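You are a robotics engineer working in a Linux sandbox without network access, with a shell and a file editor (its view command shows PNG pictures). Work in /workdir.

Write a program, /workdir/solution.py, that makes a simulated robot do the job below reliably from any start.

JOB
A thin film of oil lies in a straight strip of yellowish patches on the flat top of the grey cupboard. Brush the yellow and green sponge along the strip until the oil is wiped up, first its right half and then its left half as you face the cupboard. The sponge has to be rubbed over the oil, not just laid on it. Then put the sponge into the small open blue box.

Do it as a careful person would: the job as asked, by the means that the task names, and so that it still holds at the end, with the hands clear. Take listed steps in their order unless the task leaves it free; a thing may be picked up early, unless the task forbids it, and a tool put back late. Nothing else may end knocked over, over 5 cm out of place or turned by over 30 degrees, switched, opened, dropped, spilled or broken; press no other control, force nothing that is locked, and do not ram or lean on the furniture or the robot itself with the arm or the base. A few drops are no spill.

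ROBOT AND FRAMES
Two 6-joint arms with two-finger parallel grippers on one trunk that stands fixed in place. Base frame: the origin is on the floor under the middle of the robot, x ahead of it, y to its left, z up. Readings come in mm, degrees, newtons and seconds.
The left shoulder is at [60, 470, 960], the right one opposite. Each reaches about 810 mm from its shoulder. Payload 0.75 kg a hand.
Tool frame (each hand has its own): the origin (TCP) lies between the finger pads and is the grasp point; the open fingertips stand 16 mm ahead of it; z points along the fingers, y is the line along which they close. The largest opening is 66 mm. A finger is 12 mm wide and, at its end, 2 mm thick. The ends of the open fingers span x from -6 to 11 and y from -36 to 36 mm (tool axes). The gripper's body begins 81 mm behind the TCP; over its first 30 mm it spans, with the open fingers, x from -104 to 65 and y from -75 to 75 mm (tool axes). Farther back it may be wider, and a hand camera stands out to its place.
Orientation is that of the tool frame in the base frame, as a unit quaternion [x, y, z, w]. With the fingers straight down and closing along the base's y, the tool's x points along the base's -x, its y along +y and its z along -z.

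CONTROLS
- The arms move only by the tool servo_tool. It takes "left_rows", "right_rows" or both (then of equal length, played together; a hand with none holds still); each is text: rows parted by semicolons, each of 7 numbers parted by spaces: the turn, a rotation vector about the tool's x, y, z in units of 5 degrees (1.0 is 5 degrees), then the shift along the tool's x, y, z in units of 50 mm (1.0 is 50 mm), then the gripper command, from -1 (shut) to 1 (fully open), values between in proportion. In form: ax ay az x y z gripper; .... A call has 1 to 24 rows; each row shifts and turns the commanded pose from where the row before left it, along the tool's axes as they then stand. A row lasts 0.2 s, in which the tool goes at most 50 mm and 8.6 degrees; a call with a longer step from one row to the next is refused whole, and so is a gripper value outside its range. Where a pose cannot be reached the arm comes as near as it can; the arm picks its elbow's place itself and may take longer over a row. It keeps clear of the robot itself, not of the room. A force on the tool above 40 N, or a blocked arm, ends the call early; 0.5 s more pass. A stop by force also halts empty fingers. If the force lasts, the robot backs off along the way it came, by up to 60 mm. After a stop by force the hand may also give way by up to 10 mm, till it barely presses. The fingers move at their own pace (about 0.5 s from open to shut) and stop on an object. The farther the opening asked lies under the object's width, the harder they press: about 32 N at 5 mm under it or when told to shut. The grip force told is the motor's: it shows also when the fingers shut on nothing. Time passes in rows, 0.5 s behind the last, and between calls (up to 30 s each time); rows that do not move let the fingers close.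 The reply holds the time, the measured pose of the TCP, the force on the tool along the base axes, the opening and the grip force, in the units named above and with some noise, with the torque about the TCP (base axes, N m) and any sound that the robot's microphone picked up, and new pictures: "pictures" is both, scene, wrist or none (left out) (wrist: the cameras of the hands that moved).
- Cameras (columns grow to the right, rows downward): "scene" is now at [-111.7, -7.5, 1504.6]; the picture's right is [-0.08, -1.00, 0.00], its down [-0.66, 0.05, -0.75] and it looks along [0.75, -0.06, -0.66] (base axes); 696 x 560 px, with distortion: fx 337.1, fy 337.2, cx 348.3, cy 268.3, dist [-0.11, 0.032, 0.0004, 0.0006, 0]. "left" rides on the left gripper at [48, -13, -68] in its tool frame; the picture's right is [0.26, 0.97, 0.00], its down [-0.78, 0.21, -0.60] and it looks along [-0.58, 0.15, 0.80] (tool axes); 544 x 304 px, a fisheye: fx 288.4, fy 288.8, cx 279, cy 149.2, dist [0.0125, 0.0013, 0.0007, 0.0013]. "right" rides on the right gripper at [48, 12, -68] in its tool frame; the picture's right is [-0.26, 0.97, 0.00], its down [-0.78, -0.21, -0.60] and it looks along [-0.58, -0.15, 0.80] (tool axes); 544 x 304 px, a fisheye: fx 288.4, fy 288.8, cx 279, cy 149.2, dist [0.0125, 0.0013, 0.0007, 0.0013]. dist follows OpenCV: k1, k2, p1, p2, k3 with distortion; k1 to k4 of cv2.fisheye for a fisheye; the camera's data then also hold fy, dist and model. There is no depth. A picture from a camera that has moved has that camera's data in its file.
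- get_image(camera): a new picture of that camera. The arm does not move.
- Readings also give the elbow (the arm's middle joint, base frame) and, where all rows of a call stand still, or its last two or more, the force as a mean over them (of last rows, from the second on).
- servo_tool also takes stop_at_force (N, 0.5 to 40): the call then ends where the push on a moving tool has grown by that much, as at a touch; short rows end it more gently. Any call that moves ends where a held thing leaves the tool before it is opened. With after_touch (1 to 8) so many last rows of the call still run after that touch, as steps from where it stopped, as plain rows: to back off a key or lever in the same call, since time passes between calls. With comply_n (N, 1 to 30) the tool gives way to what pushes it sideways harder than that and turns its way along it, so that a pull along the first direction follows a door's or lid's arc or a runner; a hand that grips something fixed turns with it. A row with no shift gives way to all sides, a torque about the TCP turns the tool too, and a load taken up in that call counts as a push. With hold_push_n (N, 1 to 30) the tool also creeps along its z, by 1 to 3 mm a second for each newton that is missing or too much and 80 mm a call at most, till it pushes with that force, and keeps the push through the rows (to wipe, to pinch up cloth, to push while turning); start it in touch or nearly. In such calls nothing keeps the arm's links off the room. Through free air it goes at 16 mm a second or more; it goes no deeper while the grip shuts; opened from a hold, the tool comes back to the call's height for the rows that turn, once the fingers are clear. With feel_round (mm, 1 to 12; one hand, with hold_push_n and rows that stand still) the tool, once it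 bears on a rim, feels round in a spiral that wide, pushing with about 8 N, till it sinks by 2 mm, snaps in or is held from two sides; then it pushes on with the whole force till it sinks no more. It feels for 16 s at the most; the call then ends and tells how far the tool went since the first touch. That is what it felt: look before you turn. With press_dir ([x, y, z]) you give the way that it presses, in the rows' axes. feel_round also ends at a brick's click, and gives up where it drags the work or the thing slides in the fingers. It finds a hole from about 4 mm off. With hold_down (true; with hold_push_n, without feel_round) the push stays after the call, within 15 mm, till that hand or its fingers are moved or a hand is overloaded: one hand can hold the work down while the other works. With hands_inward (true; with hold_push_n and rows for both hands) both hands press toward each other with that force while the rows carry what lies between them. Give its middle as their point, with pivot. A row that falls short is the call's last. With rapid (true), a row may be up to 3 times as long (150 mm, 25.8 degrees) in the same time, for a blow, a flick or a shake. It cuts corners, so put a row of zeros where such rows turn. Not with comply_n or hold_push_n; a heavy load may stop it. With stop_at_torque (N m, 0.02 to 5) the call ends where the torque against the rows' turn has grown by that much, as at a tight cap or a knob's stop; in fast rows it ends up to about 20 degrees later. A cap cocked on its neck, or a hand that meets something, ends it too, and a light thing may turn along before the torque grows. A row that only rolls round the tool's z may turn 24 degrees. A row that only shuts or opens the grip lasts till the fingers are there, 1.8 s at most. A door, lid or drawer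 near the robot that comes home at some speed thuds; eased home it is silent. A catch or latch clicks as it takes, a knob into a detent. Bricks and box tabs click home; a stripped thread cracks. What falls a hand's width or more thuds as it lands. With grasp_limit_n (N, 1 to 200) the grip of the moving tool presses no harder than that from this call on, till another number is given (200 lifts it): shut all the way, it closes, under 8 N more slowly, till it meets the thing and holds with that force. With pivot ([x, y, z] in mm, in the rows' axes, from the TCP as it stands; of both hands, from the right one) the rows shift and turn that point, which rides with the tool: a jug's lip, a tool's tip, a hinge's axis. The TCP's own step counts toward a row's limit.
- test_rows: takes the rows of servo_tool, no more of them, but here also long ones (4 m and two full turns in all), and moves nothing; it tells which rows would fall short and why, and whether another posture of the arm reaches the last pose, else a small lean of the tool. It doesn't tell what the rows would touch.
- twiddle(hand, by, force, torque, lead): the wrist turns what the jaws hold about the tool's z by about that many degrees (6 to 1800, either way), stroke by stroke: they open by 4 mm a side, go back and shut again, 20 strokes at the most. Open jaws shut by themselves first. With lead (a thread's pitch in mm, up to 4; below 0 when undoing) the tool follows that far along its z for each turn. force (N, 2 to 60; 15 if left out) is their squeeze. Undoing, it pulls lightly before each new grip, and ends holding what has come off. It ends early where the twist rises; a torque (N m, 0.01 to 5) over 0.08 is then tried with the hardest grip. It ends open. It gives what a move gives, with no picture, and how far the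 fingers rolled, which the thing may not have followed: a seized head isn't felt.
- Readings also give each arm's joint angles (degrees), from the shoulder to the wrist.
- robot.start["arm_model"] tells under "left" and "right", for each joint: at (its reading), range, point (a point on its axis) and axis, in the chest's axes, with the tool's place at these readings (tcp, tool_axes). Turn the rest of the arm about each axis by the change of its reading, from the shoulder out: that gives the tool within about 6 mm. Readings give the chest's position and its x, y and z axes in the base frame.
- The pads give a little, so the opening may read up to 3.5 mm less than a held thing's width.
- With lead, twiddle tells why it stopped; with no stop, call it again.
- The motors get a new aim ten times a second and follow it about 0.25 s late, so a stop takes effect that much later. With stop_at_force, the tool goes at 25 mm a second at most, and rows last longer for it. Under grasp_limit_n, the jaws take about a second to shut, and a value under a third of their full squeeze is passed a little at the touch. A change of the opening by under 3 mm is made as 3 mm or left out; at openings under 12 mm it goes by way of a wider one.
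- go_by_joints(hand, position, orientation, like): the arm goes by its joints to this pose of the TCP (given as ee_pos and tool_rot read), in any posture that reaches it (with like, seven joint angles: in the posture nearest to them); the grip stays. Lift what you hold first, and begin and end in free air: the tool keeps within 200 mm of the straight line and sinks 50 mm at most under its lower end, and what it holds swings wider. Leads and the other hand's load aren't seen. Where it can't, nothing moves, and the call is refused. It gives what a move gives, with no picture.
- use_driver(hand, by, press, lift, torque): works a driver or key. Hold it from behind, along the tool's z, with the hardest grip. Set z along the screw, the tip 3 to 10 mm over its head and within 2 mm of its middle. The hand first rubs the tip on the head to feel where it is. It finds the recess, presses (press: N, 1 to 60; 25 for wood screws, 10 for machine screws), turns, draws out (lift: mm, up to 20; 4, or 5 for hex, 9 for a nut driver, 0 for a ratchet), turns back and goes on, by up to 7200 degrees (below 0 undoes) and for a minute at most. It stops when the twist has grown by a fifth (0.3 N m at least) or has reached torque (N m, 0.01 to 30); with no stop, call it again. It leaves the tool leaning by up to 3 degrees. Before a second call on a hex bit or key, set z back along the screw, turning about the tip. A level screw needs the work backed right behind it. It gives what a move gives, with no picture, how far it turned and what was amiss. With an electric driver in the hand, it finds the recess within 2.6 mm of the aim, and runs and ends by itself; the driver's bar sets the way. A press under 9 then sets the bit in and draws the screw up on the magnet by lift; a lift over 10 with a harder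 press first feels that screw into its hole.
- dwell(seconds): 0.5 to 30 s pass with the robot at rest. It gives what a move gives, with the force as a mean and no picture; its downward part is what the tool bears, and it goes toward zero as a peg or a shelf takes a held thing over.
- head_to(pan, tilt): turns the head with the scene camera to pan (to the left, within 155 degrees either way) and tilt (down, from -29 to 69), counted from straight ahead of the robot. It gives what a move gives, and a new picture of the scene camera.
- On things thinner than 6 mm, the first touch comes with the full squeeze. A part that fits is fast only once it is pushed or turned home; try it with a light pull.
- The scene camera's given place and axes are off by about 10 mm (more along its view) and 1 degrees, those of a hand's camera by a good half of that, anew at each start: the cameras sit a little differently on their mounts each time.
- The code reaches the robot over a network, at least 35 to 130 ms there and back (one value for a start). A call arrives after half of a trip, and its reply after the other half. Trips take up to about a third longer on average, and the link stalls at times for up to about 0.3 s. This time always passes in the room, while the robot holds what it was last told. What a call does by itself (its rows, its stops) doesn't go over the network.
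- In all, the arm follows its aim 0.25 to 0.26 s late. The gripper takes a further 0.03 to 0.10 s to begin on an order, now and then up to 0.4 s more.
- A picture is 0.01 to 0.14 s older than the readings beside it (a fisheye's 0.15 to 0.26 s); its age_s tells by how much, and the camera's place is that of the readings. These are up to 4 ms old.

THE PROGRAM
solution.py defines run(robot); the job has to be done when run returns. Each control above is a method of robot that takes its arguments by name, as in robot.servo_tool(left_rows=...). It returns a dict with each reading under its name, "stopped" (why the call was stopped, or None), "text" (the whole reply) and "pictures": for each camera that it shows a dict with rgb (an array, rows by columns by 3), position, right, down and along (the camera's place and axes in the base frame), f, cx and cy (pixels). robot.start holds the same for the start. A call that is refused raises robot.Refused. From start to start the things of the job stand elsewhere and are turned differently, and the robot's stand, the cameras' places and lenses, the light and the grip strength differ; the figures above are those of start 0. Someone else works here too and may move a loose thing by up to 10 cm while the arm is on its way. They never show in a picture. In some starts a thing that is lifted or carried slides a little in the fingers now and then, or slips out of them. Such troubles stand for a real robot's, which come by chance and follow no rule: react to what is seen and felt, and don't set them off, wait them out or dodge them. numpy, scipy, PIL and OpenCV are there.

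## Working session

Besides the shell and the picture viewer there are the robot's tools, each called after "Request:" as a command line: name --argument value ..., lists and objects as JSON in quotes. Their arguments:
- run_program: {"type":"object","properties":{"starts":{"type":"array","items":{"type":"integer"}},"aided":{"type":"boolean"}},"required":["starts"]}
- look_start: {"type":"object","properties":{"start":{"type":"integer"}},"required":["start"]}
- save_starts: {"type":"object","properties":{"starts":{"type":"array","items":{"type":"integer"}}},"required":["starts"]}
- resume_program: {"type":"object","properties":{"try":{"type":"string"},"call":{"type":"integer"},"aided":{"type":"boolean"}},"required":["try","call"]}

Start 0 reads:
time: 0.0
left_ee_pos: [256.0, 137.7, 1167.3]
left_tool_rot: [-0.001, 1.0, 0.004, -0.003]
left_contact_force: [0.7, 0.5, 1.2]
left_torque: [0.05, 0.04, 0.01]
left_width: 66.0
left_grasp_force: 0.0
left_joint angles: [59.5, 10.7, 0.0, 55.0, 0.1, 114.8, 59.5]
left_elbow: [118.0, 371.1, 1244.1]
right_ee_pos: [271.2, -103.6, 1166.2]
right_tool_rot: [-0.001, 1.0, -0.005, -0.003]
right_contact_force: [-0.8, -0.6, -0.2]
right_torque: [0.03, -0.02, 0.0]
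right_width: 66.0
right_grasp_force: 0.0
right_joint angles: [60.0, 21.2, 0.0, 39.3, 0.0, 120.2, 59.9]
right_elbow: [142.1, -328.0, 1218.1]
chest position: [0.1, -0.0, 960.1]
chest axes: [[1.0, 0.0004, 0.0], [-0.0004, 1.0, 0.0], [0.0, 0.0, 1.0]]
head pan, tilt: [-4.5, 41.2]
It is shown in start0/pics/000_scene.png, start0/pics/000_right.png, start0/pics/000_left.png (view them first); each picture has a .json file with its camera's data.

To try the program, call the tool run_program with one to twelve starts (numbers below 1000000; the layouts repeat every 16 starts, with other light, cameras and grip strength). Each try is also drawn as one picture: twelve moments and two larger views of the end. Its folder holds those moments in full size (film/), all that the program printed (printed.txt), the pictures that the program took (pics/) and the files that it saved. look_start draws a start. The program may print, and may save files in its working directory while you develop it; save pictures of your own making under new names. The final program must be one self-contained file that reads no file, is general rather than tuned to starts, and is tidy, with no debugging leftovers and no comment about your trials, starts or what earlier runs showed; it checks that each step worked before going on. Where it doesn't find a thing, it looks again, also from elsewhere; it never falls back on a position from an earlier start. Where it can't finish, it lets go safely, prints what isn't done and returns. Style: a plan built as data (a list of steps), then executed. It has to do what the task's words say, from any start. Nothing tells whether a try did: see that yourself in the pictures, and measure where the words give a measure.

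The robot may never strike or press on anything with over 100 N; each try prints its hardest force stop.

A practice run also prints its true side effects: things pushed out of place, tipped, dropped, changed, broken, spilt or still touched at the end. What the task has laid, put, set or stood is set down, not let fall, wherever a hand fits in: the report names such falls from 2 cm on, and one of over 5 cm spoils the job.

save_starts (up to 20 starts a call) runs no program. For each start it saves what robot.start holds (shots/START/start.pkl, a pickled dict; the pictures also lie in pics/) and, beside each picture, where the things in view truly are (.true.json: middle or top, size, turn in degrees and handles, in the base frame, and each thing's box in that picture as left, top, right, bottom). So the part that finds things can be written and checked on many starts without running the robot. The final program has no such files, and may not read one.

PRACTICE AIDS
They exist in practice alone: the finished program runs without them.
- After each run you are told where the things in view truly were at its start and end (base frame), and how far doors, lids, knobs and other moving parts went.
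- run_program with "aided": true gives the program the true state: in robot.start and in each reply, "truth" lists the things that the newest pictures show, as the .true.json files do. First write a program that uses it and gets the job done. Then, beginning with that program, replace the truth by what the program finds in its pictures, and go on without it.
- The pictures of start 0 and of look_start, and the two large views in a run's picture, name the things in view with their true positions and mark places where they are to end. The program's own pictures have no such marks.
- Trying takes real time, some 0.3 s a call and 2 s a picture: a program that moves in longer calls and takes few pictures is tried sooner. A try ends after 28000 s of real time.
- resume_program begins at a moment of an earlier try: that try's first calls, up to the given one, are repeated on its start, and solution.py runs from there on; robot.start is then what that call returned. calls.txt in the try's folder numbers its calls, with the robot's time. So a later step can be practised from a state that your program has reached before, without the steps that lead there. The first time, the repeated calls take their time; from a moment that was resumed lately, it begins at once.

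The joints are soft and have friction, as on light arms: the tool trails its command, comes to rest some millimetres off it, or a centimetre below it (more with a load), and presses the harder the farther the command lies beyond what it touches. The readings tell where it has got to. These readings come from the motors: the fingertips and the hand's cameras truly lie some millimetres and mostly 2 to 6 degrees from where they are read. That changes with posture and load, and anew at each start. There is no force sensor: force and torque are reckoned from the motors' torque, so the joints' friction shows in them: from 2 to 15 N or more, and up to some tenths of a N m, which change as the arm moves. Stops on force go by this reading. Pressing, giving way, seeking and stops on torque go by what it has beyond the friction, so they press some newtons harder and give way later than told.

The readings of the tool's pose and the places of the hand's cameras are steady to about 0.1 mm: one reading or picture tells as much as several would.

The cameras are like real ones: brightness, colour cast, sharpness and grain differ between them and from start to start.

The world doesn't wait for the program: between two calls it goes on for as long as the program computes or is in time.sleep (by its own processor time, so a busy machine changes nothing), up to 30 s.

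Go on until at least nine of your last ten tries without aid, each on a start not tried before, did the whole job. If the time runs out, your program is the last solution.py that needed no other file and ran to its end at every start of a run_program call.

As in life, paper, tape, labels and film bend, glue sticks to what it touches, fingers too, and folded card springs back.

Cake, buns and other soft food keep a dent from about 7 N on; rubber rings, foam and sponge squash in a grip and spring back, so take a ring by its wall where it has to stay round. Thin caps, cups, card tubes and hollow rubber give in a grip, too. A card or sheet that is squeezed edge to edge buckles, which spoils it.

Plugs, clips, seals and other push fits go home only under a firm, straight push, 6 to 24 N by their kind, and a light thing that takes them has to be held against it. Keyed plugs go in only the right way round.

```bash
cd /workdir; ls -laR . | head -50; cat start0/pics/*.json; nproc; python3 -c "import cv2, scipy, numpy; print(cv2.__version__, scipy.__version__, numpy.__version__)"
```

```text
.:
total 16
drwxr-xr-x  4 agent agent 4096 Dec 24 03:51 .
drwxr-xr-x 22 root  root  4096 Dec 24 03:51 ..
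drwxr-xr-x  2 agent agent 4096 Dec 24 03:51 pics
drwxr-xr-x  3 agent agent 4096 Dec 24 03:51 start0

./pics:
total 8
drwxr-xr-x 2 agent agent 4096 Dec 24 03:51 .
drwxr-xr-x 4 agent agent 4096 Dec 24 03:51 ..

./start0:
total 12
drwxr-xr-x 3 agent agent 4096 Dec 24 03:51 .
drwxr-xr-x 4 agent agent 4096 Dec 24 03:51 ..
drwxr-xr-x 2 agent agent 4096 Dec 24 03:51 pics

./start0/pics:
total 856
drwxr-xr-x 2 agent agent   4096 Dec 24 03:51 .
drwxr-xr-x 3 agent agent   4096 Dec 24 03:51 ..
-rw-r--r-- 1 agent agent    269 Jan  1  1970 000_left.json
-rw-r--r-- 1 agent agent 169134 Jan  1  1970 000_left.png
-rw-r--r-- 1 agent agent    273 Jan  1  1970 000_right.json
-rw-r--r-- 1 agent agent 175300 Jan  1  1970 000_right.png
-rw-r--r-- 1 agent agent    268 Jan  1  1970 000_scene.json
-rw-r--r-- 1 agent agent 504102 Jan  1  1970 000_scene.png
{"position": [207.6, 125.2, 1235.0], "right": [-0.2575, 0.9662, 0.0086], "down": [0.7773, 0.2018, 0.5959], "along": [0.574, 0.1601, -0.803], "f": 288.4, "cx": 279.0, "cy": 149.2, "fy": 288.8, "dist": [0.0125, 0.0013, 0.0007, 0.0013], "model": "fisheye", "age_s": 0.199}{"position": [225.0, -90.4, 1234.5], "right": [0.2538, 0.9672, -0.0104], "down": [0.7781, -0.1978, 0.5963], "along": [0.5747, -0.1594, -0.8027], "f": 288.4, "cx": 279.0, "cy": 149.2, "fy": 288.8, "dist": [0.0125, 0.0013, 0.0007, 0.0013], "model": "fisheye", "age_s": 0.225}{"position": [-111.7, -7.5, 1504.6], "right": [-0.078, -0.997, 0.0], "down": [-0.6568, 0.0514, -0.7523], "along": [0.75, -0.0587, -0.6588], "f": 337.1, "cx": 348.3, "cy": 268.3, "fy": 337.2, "dist": [-0.11, 0.032, 0.0004, 0.0006, 0], "model": "radial", "age_s": 0.128}2
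4.12.0 1.16.1 2.3.5
```

View /workdir/start0/pics/000_scene.png

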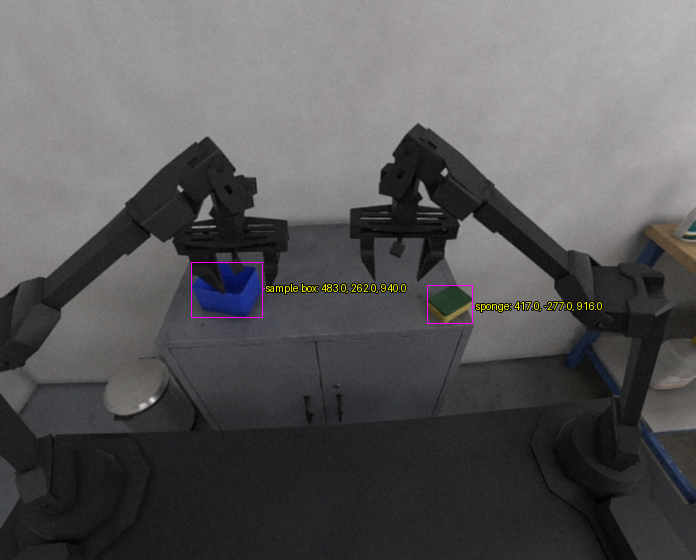

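View /workdir/start0/pics/000_right.png

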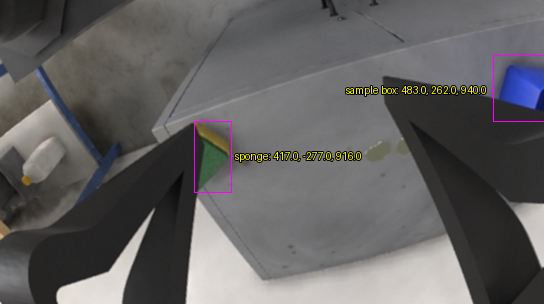

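View /workdir/start0/pics/000_left.png

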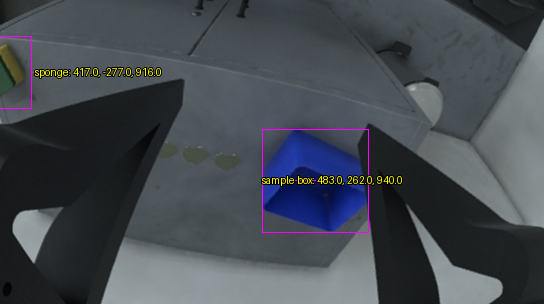

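Request:
save_starts --starts '[0,1,2,3,4,5,6,7,8,9,10,11,12,13,14,15]'

```text
shots/0: start.pkl, pics/000_scene.true.json, pics/000_right.true.json, pics/000_left.true.json
shots/1: start.pkl, pics/000_scene.true.json, pics/000_right.true.json, pics/000_left.true.json
shots/2: start.pkl, pics/000_scene.true.json, pics/000_right.true.json, pics/000_left.true.json
shots/3: start.pkl, pics/000_scene.true.json, pics/000_right.true.json, pics/000_left.true.json
shots/4: start.pkl, pics/000_scene.true.json, pics/000_right.true.json, pics/000_left.true.json
shots/5: start.pkl, pics/000_scene.true.json, pics/000_right.true.json, pics/000_left.true.json
shots/6: start.pkl, pics/000_scene.true.json, pics/000_right.true.json, pics/000_left.true.json
shots/7: start.pkl, pics/000_scene.true.json, pics/000_right.true.json, pics/000_left.true.json
shots/8: start.pkl, pics/000_scene.true.json, pics/000_right.true.json, pics/000_left.true.json
shots/9: start.pkl, pics/000_scene.true.json, pics/000_right.true.json, pics/000_left.true.json
shots/10: start.pkl, pics/000_scene.true.json, pics/000_right.true.json, pics/000_left.true.json
shots/11: start.pkl, pics/000_scene.true.json, pics/000_right.true.json, pics/000_left.true.json
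shots/12: start.pkl, pics/000_scene.true.json, pics/000_right.true.json, pics/000_left.true.json
shots/13: start.pkl, pics/000_scene.true.json, pics/000_right.true.json, pics/000_left.true.json
shots/14: start.pkl, pics/000_scene.true.json, pics/000_right.true.json, pics/000_left.true.json
shots/15: start.pkl, pics/000_scene.true.json, pics/000_right.true.json, pics/000_left.true.json
```

```bash
cd /workdir; ls shots/0/pics; cat shots/0/pics/000_scene.true.json; echo; python3 -c "
import pickle,json
s=pickle.load(open('shots/0/start.pkl','rb'))
for k,v in s.items():
    if k!='pictures': print(k,':',v)
print({k:(v if k!='rgb' else v.shape) for k,v in s['pictures']['scene'].items()})
for i in range(16):
    s=pickle.load(open(f'shots/{i}/start.pkl','rb'))
    print(i, s['left_ee_pos'], s['right_ee_pos'], s['head pan, tilt'], s['chest position'], s['pictures']['scene']['position'])
    t=json.load(open(f'shots/{i}/pics/000_scene.true.json'))
    print('   ',t)
"
```

```text
000_left.json
000_left.png
000_left.true.json
000_right.json
000_right.png
000_right.true.json
000_scene.json
000_scene.png
000_scene.true.json
{"time_s": 0.0, "things": [{"name": "sponge", "centre": [417.0, -277.0, 916.0], "corners": [[369.0, -253.0, 903.0], [414.0, -331.0, 903.0], [465.0, -301.0, 903.0], [421.0, -223.0, 929.0]], "top_z": 932.0, "box": [427, 285, 472, 323]}, {"name": "sample box", "centre": [483.0, 262.0, 940.0], "size": [100.0, 130.0, 80.0], "yaw": -15.0, "tilt": 0, "foot_top_z": [900.0, 980.0], "box": [191, 262, 262, 317]}]}
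stopped : None
text : time: 0.0
left_ee_pos: [256.0, 137.7, 1167.3]
left_tool_rot: [-0.001, 1.0, 0.004, -0.003]
left_contact_force: [0.7, 0.5, 1.2]
left_torque: [0.05, 0.04, 0.01]
left_width: 66.0
left_grasp_force: 0.0
left_joint angles: [59.5, 10.7, 0.0, 55.0, 0.1, 114.8, 59.5]
left_elbow: [118.0, 371.1, 1244.1]
right_ee_pos: [271.2, -103.6, 1166.2]
right_tool_rot: [-0.001, 1.0, -0.005, -0.003]
right_contact_force: [-0.8, -0.6, -0.2]
right_torque: [0.03, -0.02, 0.0]
right_width: 66.0
right_grasp_force: 0.0
right_joint angles: [60.0, 21.2, 0.0, 39.3, 0.0, 120.2, 59.9]
right_elbow: [142.1, -328.0, 1218.1]
chest position: [0.1, -0.0, 960.1]
chest axes: [[1.0, 0.0004, 0.0], [-0.0004, 1.0, 0.0], [0.0, 0.0, 1.0]]
head pan, tilt: [-4.5, 41.2]
time : 0.0
left_ee_pos : [256.0, 137.7, 1167.3]
left_tool_rot : [-0.001, 1.0, 0.004, -0.003]
left_contact_force : [0.7, 0.5, 1.2]
left_torque : [0.05, 0.04, 0.01]
left_width : 66.0
left_grasp_force : 0.0
left_joint angles : [59.5, 10.7, 0.0, 55.0, 0.1, 114.8, 59.5]
left_elbow : [118.0, 371.1, 1244.1]
right_ee_pos : [271.2, -103.6, 1166.2]
right_tool_rot : [-0.001, 1.0, -0.005, -0.003]
right_contact_force : [-0.8, -0.6, -0.2]
right_torque : [0.03, -0.02, 0.0]
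right_width : 66.0
right_grasp_force : 0.0
right_joint angles : [60.0, 21.2, 0.0, 39.3, 0.0, 120.2, 59.9]
right_elbow : [142.1, -328.0, 1218.1]
chest position : [0.1, -0.0, 960.1]
chest axes : [[1.0, 0.0004, 0.0], [-0.0004, 1.0, 0.0], [0.0, 0.0, 1.0]]
head pan, tilt : [-4.5, 41.2]
arm_model : {'left': {'at': [59.46, 10.74, 0.0, 54.99, 0.06, 114.84, 59.49], 'range': [[-175.0, 175.0], [-104.0, 70.0], [0.0, 0.0], [2.0, 178.0], [-175.0, 175.0], [-105.0, 126.0], [-175.0, 175.0]], 'point': [[60.0, 470.0, -48.0], [60.0, 470.0, 0.0], [60.0, 470.0, 0.0], [118.2, 371.4, 283.6], [210.8, 214.4, 365.8], [257.1, 135.9, 406.9], [256.5, 136.7, 302.2]], 'axis': [[0.0, 0.0, -1.0], [0.8613, 0.5082, 0.0], [0.0, 0.0, 0.0], [0.8613, 0.5082, 0.0], [-0.4633, 0.7852, -0.411], [0.8615, 0.5078, -0.001], [0.0059, -0.008, 1.0]], 'slides': [False, False, False, False, False, False, False], 'tcp': [256.0, 137.5, 207.2], 'tool_axes': [[-1.0, -0.0009, 0.0051], [-0.0009, 1.0, 0.008], [-0.0051, 0.008, -1.0]]}, 'right': {'at': [60.02, 21.22, 0.0, 39.26, 0.01, 120.19, 59.88], 'range': [[-175.0, 175.0], [-104.0, 70.0], [0.0, 0.0], [2.0, 178.0], [-175.0, 175.0], [-105.0, 126.0], [-175.0, 175.0]], 'point': [[60.0, -470.0, -48.1], [60.0, -470.0, 0.0], [60.0, -470.0, 0.0], [142.0, -327.9, 258.1], [228.9, -177.1, 356.7], [272.4, -101.7, 406.0], [271.8, -102.8, 301.2]], 'axis': [[0.0, 0.0, 1.0], [-0.8662, 0.4996, 0.0], [0.0, 0.0, 0.0], [-0.8662, 0.4996, 0.0], [0.4348, 0.7537, 0.4928], [-0.8663, 0.4995, 0.0002], [-0.006, -0.01, -0.9999]], 'slides': [False, False, False, False, False, False, False], 'tcp': [271.3, -103.7, 206.2], 'tool_axes': [[-1.0, -0.0018, 0.0052], [-0.0019, 0.9999, -0.01], [-0.0052, -0.01, -0.9999]]}}
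{'position': array([-111.7,   -7.5, 1504.6]), 'right': array([-0.078, -0.997,  0.   ]), 'down': array([-0.6568,  0.0514, -0.7523]), 'along': array([ 0.75  , -0.0587, -0.6588]), 'f': 337.1, 'cx': 348.3, 'cy': 268.3, 'fy': 337.2, 'dist': array([-0.11  ,  0.032 ,  0.0004,  0.0006,  0.    ]), 'model': 'radial', 'age_s': 0.128, 'rgb': (560, 696, 3)}
0 [256.0, 137.7, 1167.3] [271.2, -103.6, 1166.2] [-4.5, 41.2] [0.1, -0.0, 960.1] [-111.7   -7.5 1504.6]
    {'time_s': 0.0, 'things': [{'name': 'sponge', 'centre': [417.0, -277.0, 916.0], 'corners': [[369.0, -253.0, 903.0], [414.0, -331.0, 903.0], [465.0, -301.0, 903.0], [421.0, -223.0, 929.0]], 'top_z': 932.0, 'box': [427, 285, 472, 323]}, {'name': 'sample box', 'centre': [483.0, 262.0, 940.0], 'size': [100.0, 130.0, 80.0], 'yaw': -15.0, 'tilt': 0, 'foot_top_z': [900.0, 980.0], 'box': [191, 262, 262, 317]}]}
1 [265.6, 117.8, 1166.5] [267.7, -111.8, 1166.3] [10.1, 32.7] [0.0, 0.2, 959.9] [-106.6   17.8 1519.4]
    {'time_s': 0.0, 'things': [{'name': 'sponge', 'centre': [470.0, -263.0, 916.0], 'corners': [[441.0, -217.0, 903.0], [439.0, -307.0, 903.0], [499.0, -308.0, 917.0], [501.0, -219.0, 929.0]], 'top_z': 932.0, 'box': [489, 346, 541, 383]}, {'name': 'sample box', 'centre': [471.0, 248.0, 940.0], 'size': [100.0, 130.0, 80.0], 'yaw': -143.0, 'tilt': 0, 'foot_top_z': [900.0, 980.0], 'box': [260, 300, 326, 366]}]}
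2 [259.2, 132.0, 1166.9] [300.6, -470.4, 1158.8] [15.2, 57.0] [-0.2, -0.1, 960.0] [-131.5   20.6 1480.6]
    {'time_s': 0.0, 'things': [{'name': 'sponge', 'centre': [396.0, -178.0, 916.0], 'corners': [[358.0, -140.0, 917.0], [375.0, -228.0, 929.0], [434.0, -216.0, 917.0], [417.0, -128.0, 903.0]], 'top_z': 932.0, 'box': [468, 219, 518, 252]}, {'name': 'sample box', 'centre': [406.0, 317.0, 940.0], 'size': [100.0, 130.0, 80.0], 'yaw': -85.0, 'tilt': 0, 'foot_top_z': [900.0, 980.0], 'box': [250, 153, 309, 219]}]}
3 [297.3, 193.0, 1167.6] [300.4, -470.1, 1158.0] [18.8, 52.9] [-0.0, -0.0, 959.9] [-128.2   26.9 1486.3]
    {'time_s': 0.0, 'things': [{'name': 'sponge', 'centre': [411.0, -145.0, 916.0], 'corners': [[357.0, -145.0, 903.0], [432.0, -195.0, 903.0], [465.0, -145.0, 917.0], [390.0, -95.0, 929.0]], 'top_z': 932.0, 'box': [468, 240, 514, 282]}, {'name': 'sample box', 'centre': [442.0, 306.0, 940.0], 'size': [100.0, 130.0, 80.0], 'yaw': -118.0, 'tilt': 0, 'foot_top_z': [900.0, 980.0], 'box': [287, 175, 349, 236]}]}
4 [267.3, 114.0, 1166.4] [270.0, -106.4, 1166.6] [0.3, 45.8] [-0.1, 0.1, 959.9] [-1.1580e+02  5.0000e-01  1.4971e+03]
    {'time_s': 0.0, 'things': [{'name': 'sponge', 'centre': [408.0, -291.0, 916.0], 'corners': [[358.0, -271.0, 903.0], [370.0, -330.0, 903.0], [458.0, -311.0, 917.0], [446.0, -252.0, 903.0]], 'top_z': 932.0, 'box': [459, 266, 507, 310]}, {'name': 'sample box', 'centre': [428.0, 302.0, 940.0], 'size': [100.0, 130.0, 80.0], 'yaw': 79.0, 'tilt': 0, 'foot_top_z': [900.0, 980.0], 'box': [171, 238, 246, 310]}]}
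5 [283.1, 213.6, 1167.7] [300.3, -470.5, 1158.2] [12.4, 39.8] [-0.0, -0.0, 960.0] [-112.5   20.9 1507. ]
    {'time_s': 0.0, 'things': [{'name': 'sponge', 'centre': [370.0, -142.0, 916.0], 'corners': [[317.0, -149.0, 929.0], [356.0, -194.0, 903.0], [423.0, -135.0, 903.0], [384.0, -90.0, 917.0]], 'top_z': 932.0, 'box': [466, 328, 528, 385]}, {'name': 'sample box', 'centre': [470.0, 331.0, 940.0], 'size': [100.0, 130.0, 80.0], 'yaw': -88.0, 'tilt': 0, 'foot_top_z': [900.0, 980.0], 'box': [241, 243, 304, 311]}]}
6 [298.3, 191.3, 1166.6] [273.5, -96.0, 1166.3] [8.6, 46.1] [0.1, 0.1, 959.9] [-117.1   13.6 1496.6]
    {'time_s': 0.0, 'things': [{'name': 'sponge', 'centre': [509.0, -274.0, 916.0], 'corners': [[475.0, -316.0, 903.0], [535.0, -321.0, 903.0], [543.0, -232.0, 917.0], [483.0, -227.0, 903.0]], 'top_z': 932.0, 'box': [514, 237, 568, 276]}, {'name': 'sample box', 'centre': [496.0, 347.0, 940.0], 'size': [100.0, 130.0, 80.0], 'yaw': -99.0, 'tilt': 0, 'foot_top_z': [900.0, 980.0], 'box': [193, 186, 270, 260]}]}
7 [261.3, 127.2, 1166.2] [276.9, -86.0, 1165.5] [6.1, 37.1] [-0.0, 0.1, 960.1] [-108.7   10.5 1511.5]
    {'time_s': 0.0, 'things': [{'name': 'sponge', 'centre': [495.0, -297.0, 916.0], 'corners': [[447.0, -273.0, 929.0], [455.0, -333.0, 917.0], [543.0, -321.0, 903.0], [535.0, -261.0, 917.0]], 'top_z': 932.0, 'box': [491, 305, 537, 347]}, {'name': 'sample box', 'centre': [580.0, 324.0, 940.0], 'size': [100.0, 130.0, 80.0], 'yaw': 136.0, 'tilt': 0, 'foot_top_z': [900.0, 980.0], 'box': [215, 255, 279, 311]}]}
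8 [267.7, 113.4, 1167.2] [300.7, -470.4, 1158.4] [-9.5, 37.9] [-0.1, 0.1, 959.9] [ -99.   -18.  1501.7]
    {'time_s': 0.0, 'things': [{'name': 'sponge', 'centre': [396.0, -167.0, 916.0], 'corners': [[345.0, -150.0, 929.0], [360.0, -208.0, 903.0], [447.0, -184.0, 903.0], [432.0, -126.0, 903.0]], 'top_z': 932.0, 'box': [357, 309, 395, 348]}, {'name': 'sample box', 'centre': [583.0, 242.0, 940.0], 'size': [100.0, 130.0, 80.0], 'yaw': 118.0, 'tilt': 0, 'foot_top_z': [900.0, 980.0], 'box': [211, 274, 250, 320]}]}
9 [260.7, 129.1, 1166.8] [273.9, -96.1, 1166.1] [3.4, 53.4] [0.1, 0.1, 960.0] [-124.4    4.9 1485.6]
    {'time_s': 0.0, 'things': [{'name': 'sponge', 'centre': [422.0, -240.0, 916.0], 'corners': [[370.0, -254.0, 903.0], [415.0, -293.0, 903.0], [474.0, -226.0, 917.0], [429.0, -187.0, 903.0]], 'top_z': 932.0, 'box': [462, 201, 518, 249]}, {'name': 'sample box', 'centre': [408.0, 276.0, 940.0], 'size': [100.0, 130.0, 80.0], 'yaw': -97.0, 'tilt': 0, 'foot_top_z': [900.0, 980.0], 'box': [200, 172, 275, 248]}]}
10 [261.0, 127.3, 1166.0] [269.4, -108.8, 1166.4] [10.4, 45.3] [0.0, -0.1, 959.9] [-116.8   16.5 1497.8]
    {'time_s': 0.0, 'things': [{'name': 'sponge', 'centre': [535.0, -201.0, 916.0], 'corners': [[490.0, -172.0, 903.0], [526.0, -254.0, 929.0], [581.0, -230.0, 903.0], [544.0, -148.0, 903.0]], 'top_z': 932.0, 'box': [469, 253, 522, 288]}, {'name': 'sample box', 'centre': [619.0, 274.0, 940.0], 'size': [100.0, 130.0, 80.0], 'yaw': -137.0, 'tilt': 0, 'foot_top_z': [900.0, 980.0], 'box': [266, 207, 330, 245]}]}
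11 [258.9, 131.4, 1166.7] [300.6, -470.0, 1158.0] [11.4, 41.5] [-0.0, -0.2, 959.9] [-113.5   18.8 1504.2]
    {'time_s': 0.0, 'things': [{'name': 'sponge', 'centre': [523.0, -118.0, 916.0], 'corners': [[472.0, -136.0, 903.0], [559.0, -158.0, 917.0], [574.0, -100.0, 903.0], [487.0, -78.0, 903.0]], 'top_z': 932.0, 'box': [447, 270, 484, 313]}, {'name': 'sample box', 'centre': [641.0, 233.0, 940.0], 'size': [100.0, 130.0, 80.0], 'yaw': 91.0, 'tilt': 0, 'foot_top_z': [900.0, 980.0], 'box': [301, 212, 350, 264]}]}
12 [288.5, 206.6, 1166.8] [300.7, -469.8, 1158.4] [11.3, 39.0] [0.0, -0.1, 959.9] [-111.5   19.2 1508.3]
    {'time_s': 0.0, 'things': [{'name': 'sponge', 'centre': [402.0, -245.0, 916.0], 'corners': [[353.0, -268.0, 903.0], [442.0, -281.0, 917.0], [451.0, -222.0, 903.0], [362.0, -209.0, 903.0]], 'top_z': 932.0, 'box': [482, 316, 516, 361]}, {'name': 'sample box', 'centre': [499.0, 415.0, 940.0], 'size': [100.0, 130.0, 80.0], 'yaw': -104.0, 'tilt': 0, 'foot_top_z': [900.0, 980.0], 'box': [217, 245, 277, 298]}]}
13 [290.0, 203.7, 1167.0] [300.8, -470.7, 1158.2] [18.9, 30.4] [-0.0, 0.0, 960.0] [-109.3   33.5 1523.3]
    {'time_s': 0.0, 'things': [{'name': 'sponge', 'centre': [506.0, -90.0, 916.0], 'corners': [[467.0, -52.0, 903.0], [486.0, -140.0, 929.0], [545.0, -128.0, 903.0], [526.0, -40.0, 903.0]], 'top_z': 932.0, 'box': [459, 359, 509, 393]}, {'name': 'sample box', 'centre': [598.0, 317.0, 940.0], 'size': [100.0, 130.0, 80.0], 'yaw': -24.0, 'tilt': 0, 'foot_top_z': [900.0, 980.0], 'box': [302, 288, 357, 341]}]}
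14 [301.3, 187.0, 1191.2] [300.6, -470.4, 1158.1] [15.2, 44.6] [-0.1, -0.1, 960.0] [-117.9   24.3 1498.9]
    {'time_s': 0.0, 'things': [{'name': 'sponge', 'centre': [495.0, -190.0, 916.0], 'corners': [[454.0, -155.0, 903.0], [478.0, -241.0, 903.0], [536.0, -225.0, 903.0], [512.0, -139.0, 917.0]], 'top_z': 932.0, 'box': [464, 271, 507, 297]}, {'name': 'sample box', 'centre': [486.0, 256.0, 940.0], 'size': [100.0, 130.0, 80.0], 'yaw': -79.0, 'tilt': 0, 'foot_top_z': [900.0, 980.0], 'box': [300, 225, 342, 277]}]}
15 [271.9, 102.3, 1166.0] [276.4, -88.4, 1165.9] [7.8, 40.6] [-0.0, -0.1, 960.0] [-111.8   13.1 1505.6]
    {'time_s': 0.0, 'things': [{'name': 'sponge', 'centre': [429.0, -191.0, 916.0], 'corners': [[388.0, -226.0, 903.0], [446.0, -242.0, 903.0], [470.0, -156.0, 929.0], [412.0, -140.0, 903.0]], 'top_z': 932.0, 'box': [463, 303, 519, 348]}, {'name': 'sample box', 'centre': [589.0, 285.0, 940.0], 'size': [100.0, 130.0, 80.0], 'yaw': -18.0, 'tilt': 0, 'foot_top_z': [900.0, 980.0], 'box': [231, 222, 304, 280]}]}
```

```bash
cd /workdir; mkdir -p dev; cat > dev/montage.py <<'E'
import pickle,numpy as np
from PIL import Image
for g in range(4):
    rows=[]
    for i in range(g*4,g*4+4):
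        s=pickle.load(open(f'shots/{i}/start.pkl','rb'))['pictures']
        im=np.zeros((608,696+544,3),np.uint8)
        a=s['scene']['rgb']; im[:a.shape[0],:a.shape[1]]=a[:608,:696]
        im[:304,696:]=s['left']['rgb']; im[304:,696:]=s['right']['rgb']
        rows.append(im)
    Image.fromarray(np.vstack([np.hstack(rows[:2]),np.hstack(rows[2:])])).save(f'dev/m{g}.png')
E
python3 dev/montage.py
```

```text
(no output)
```

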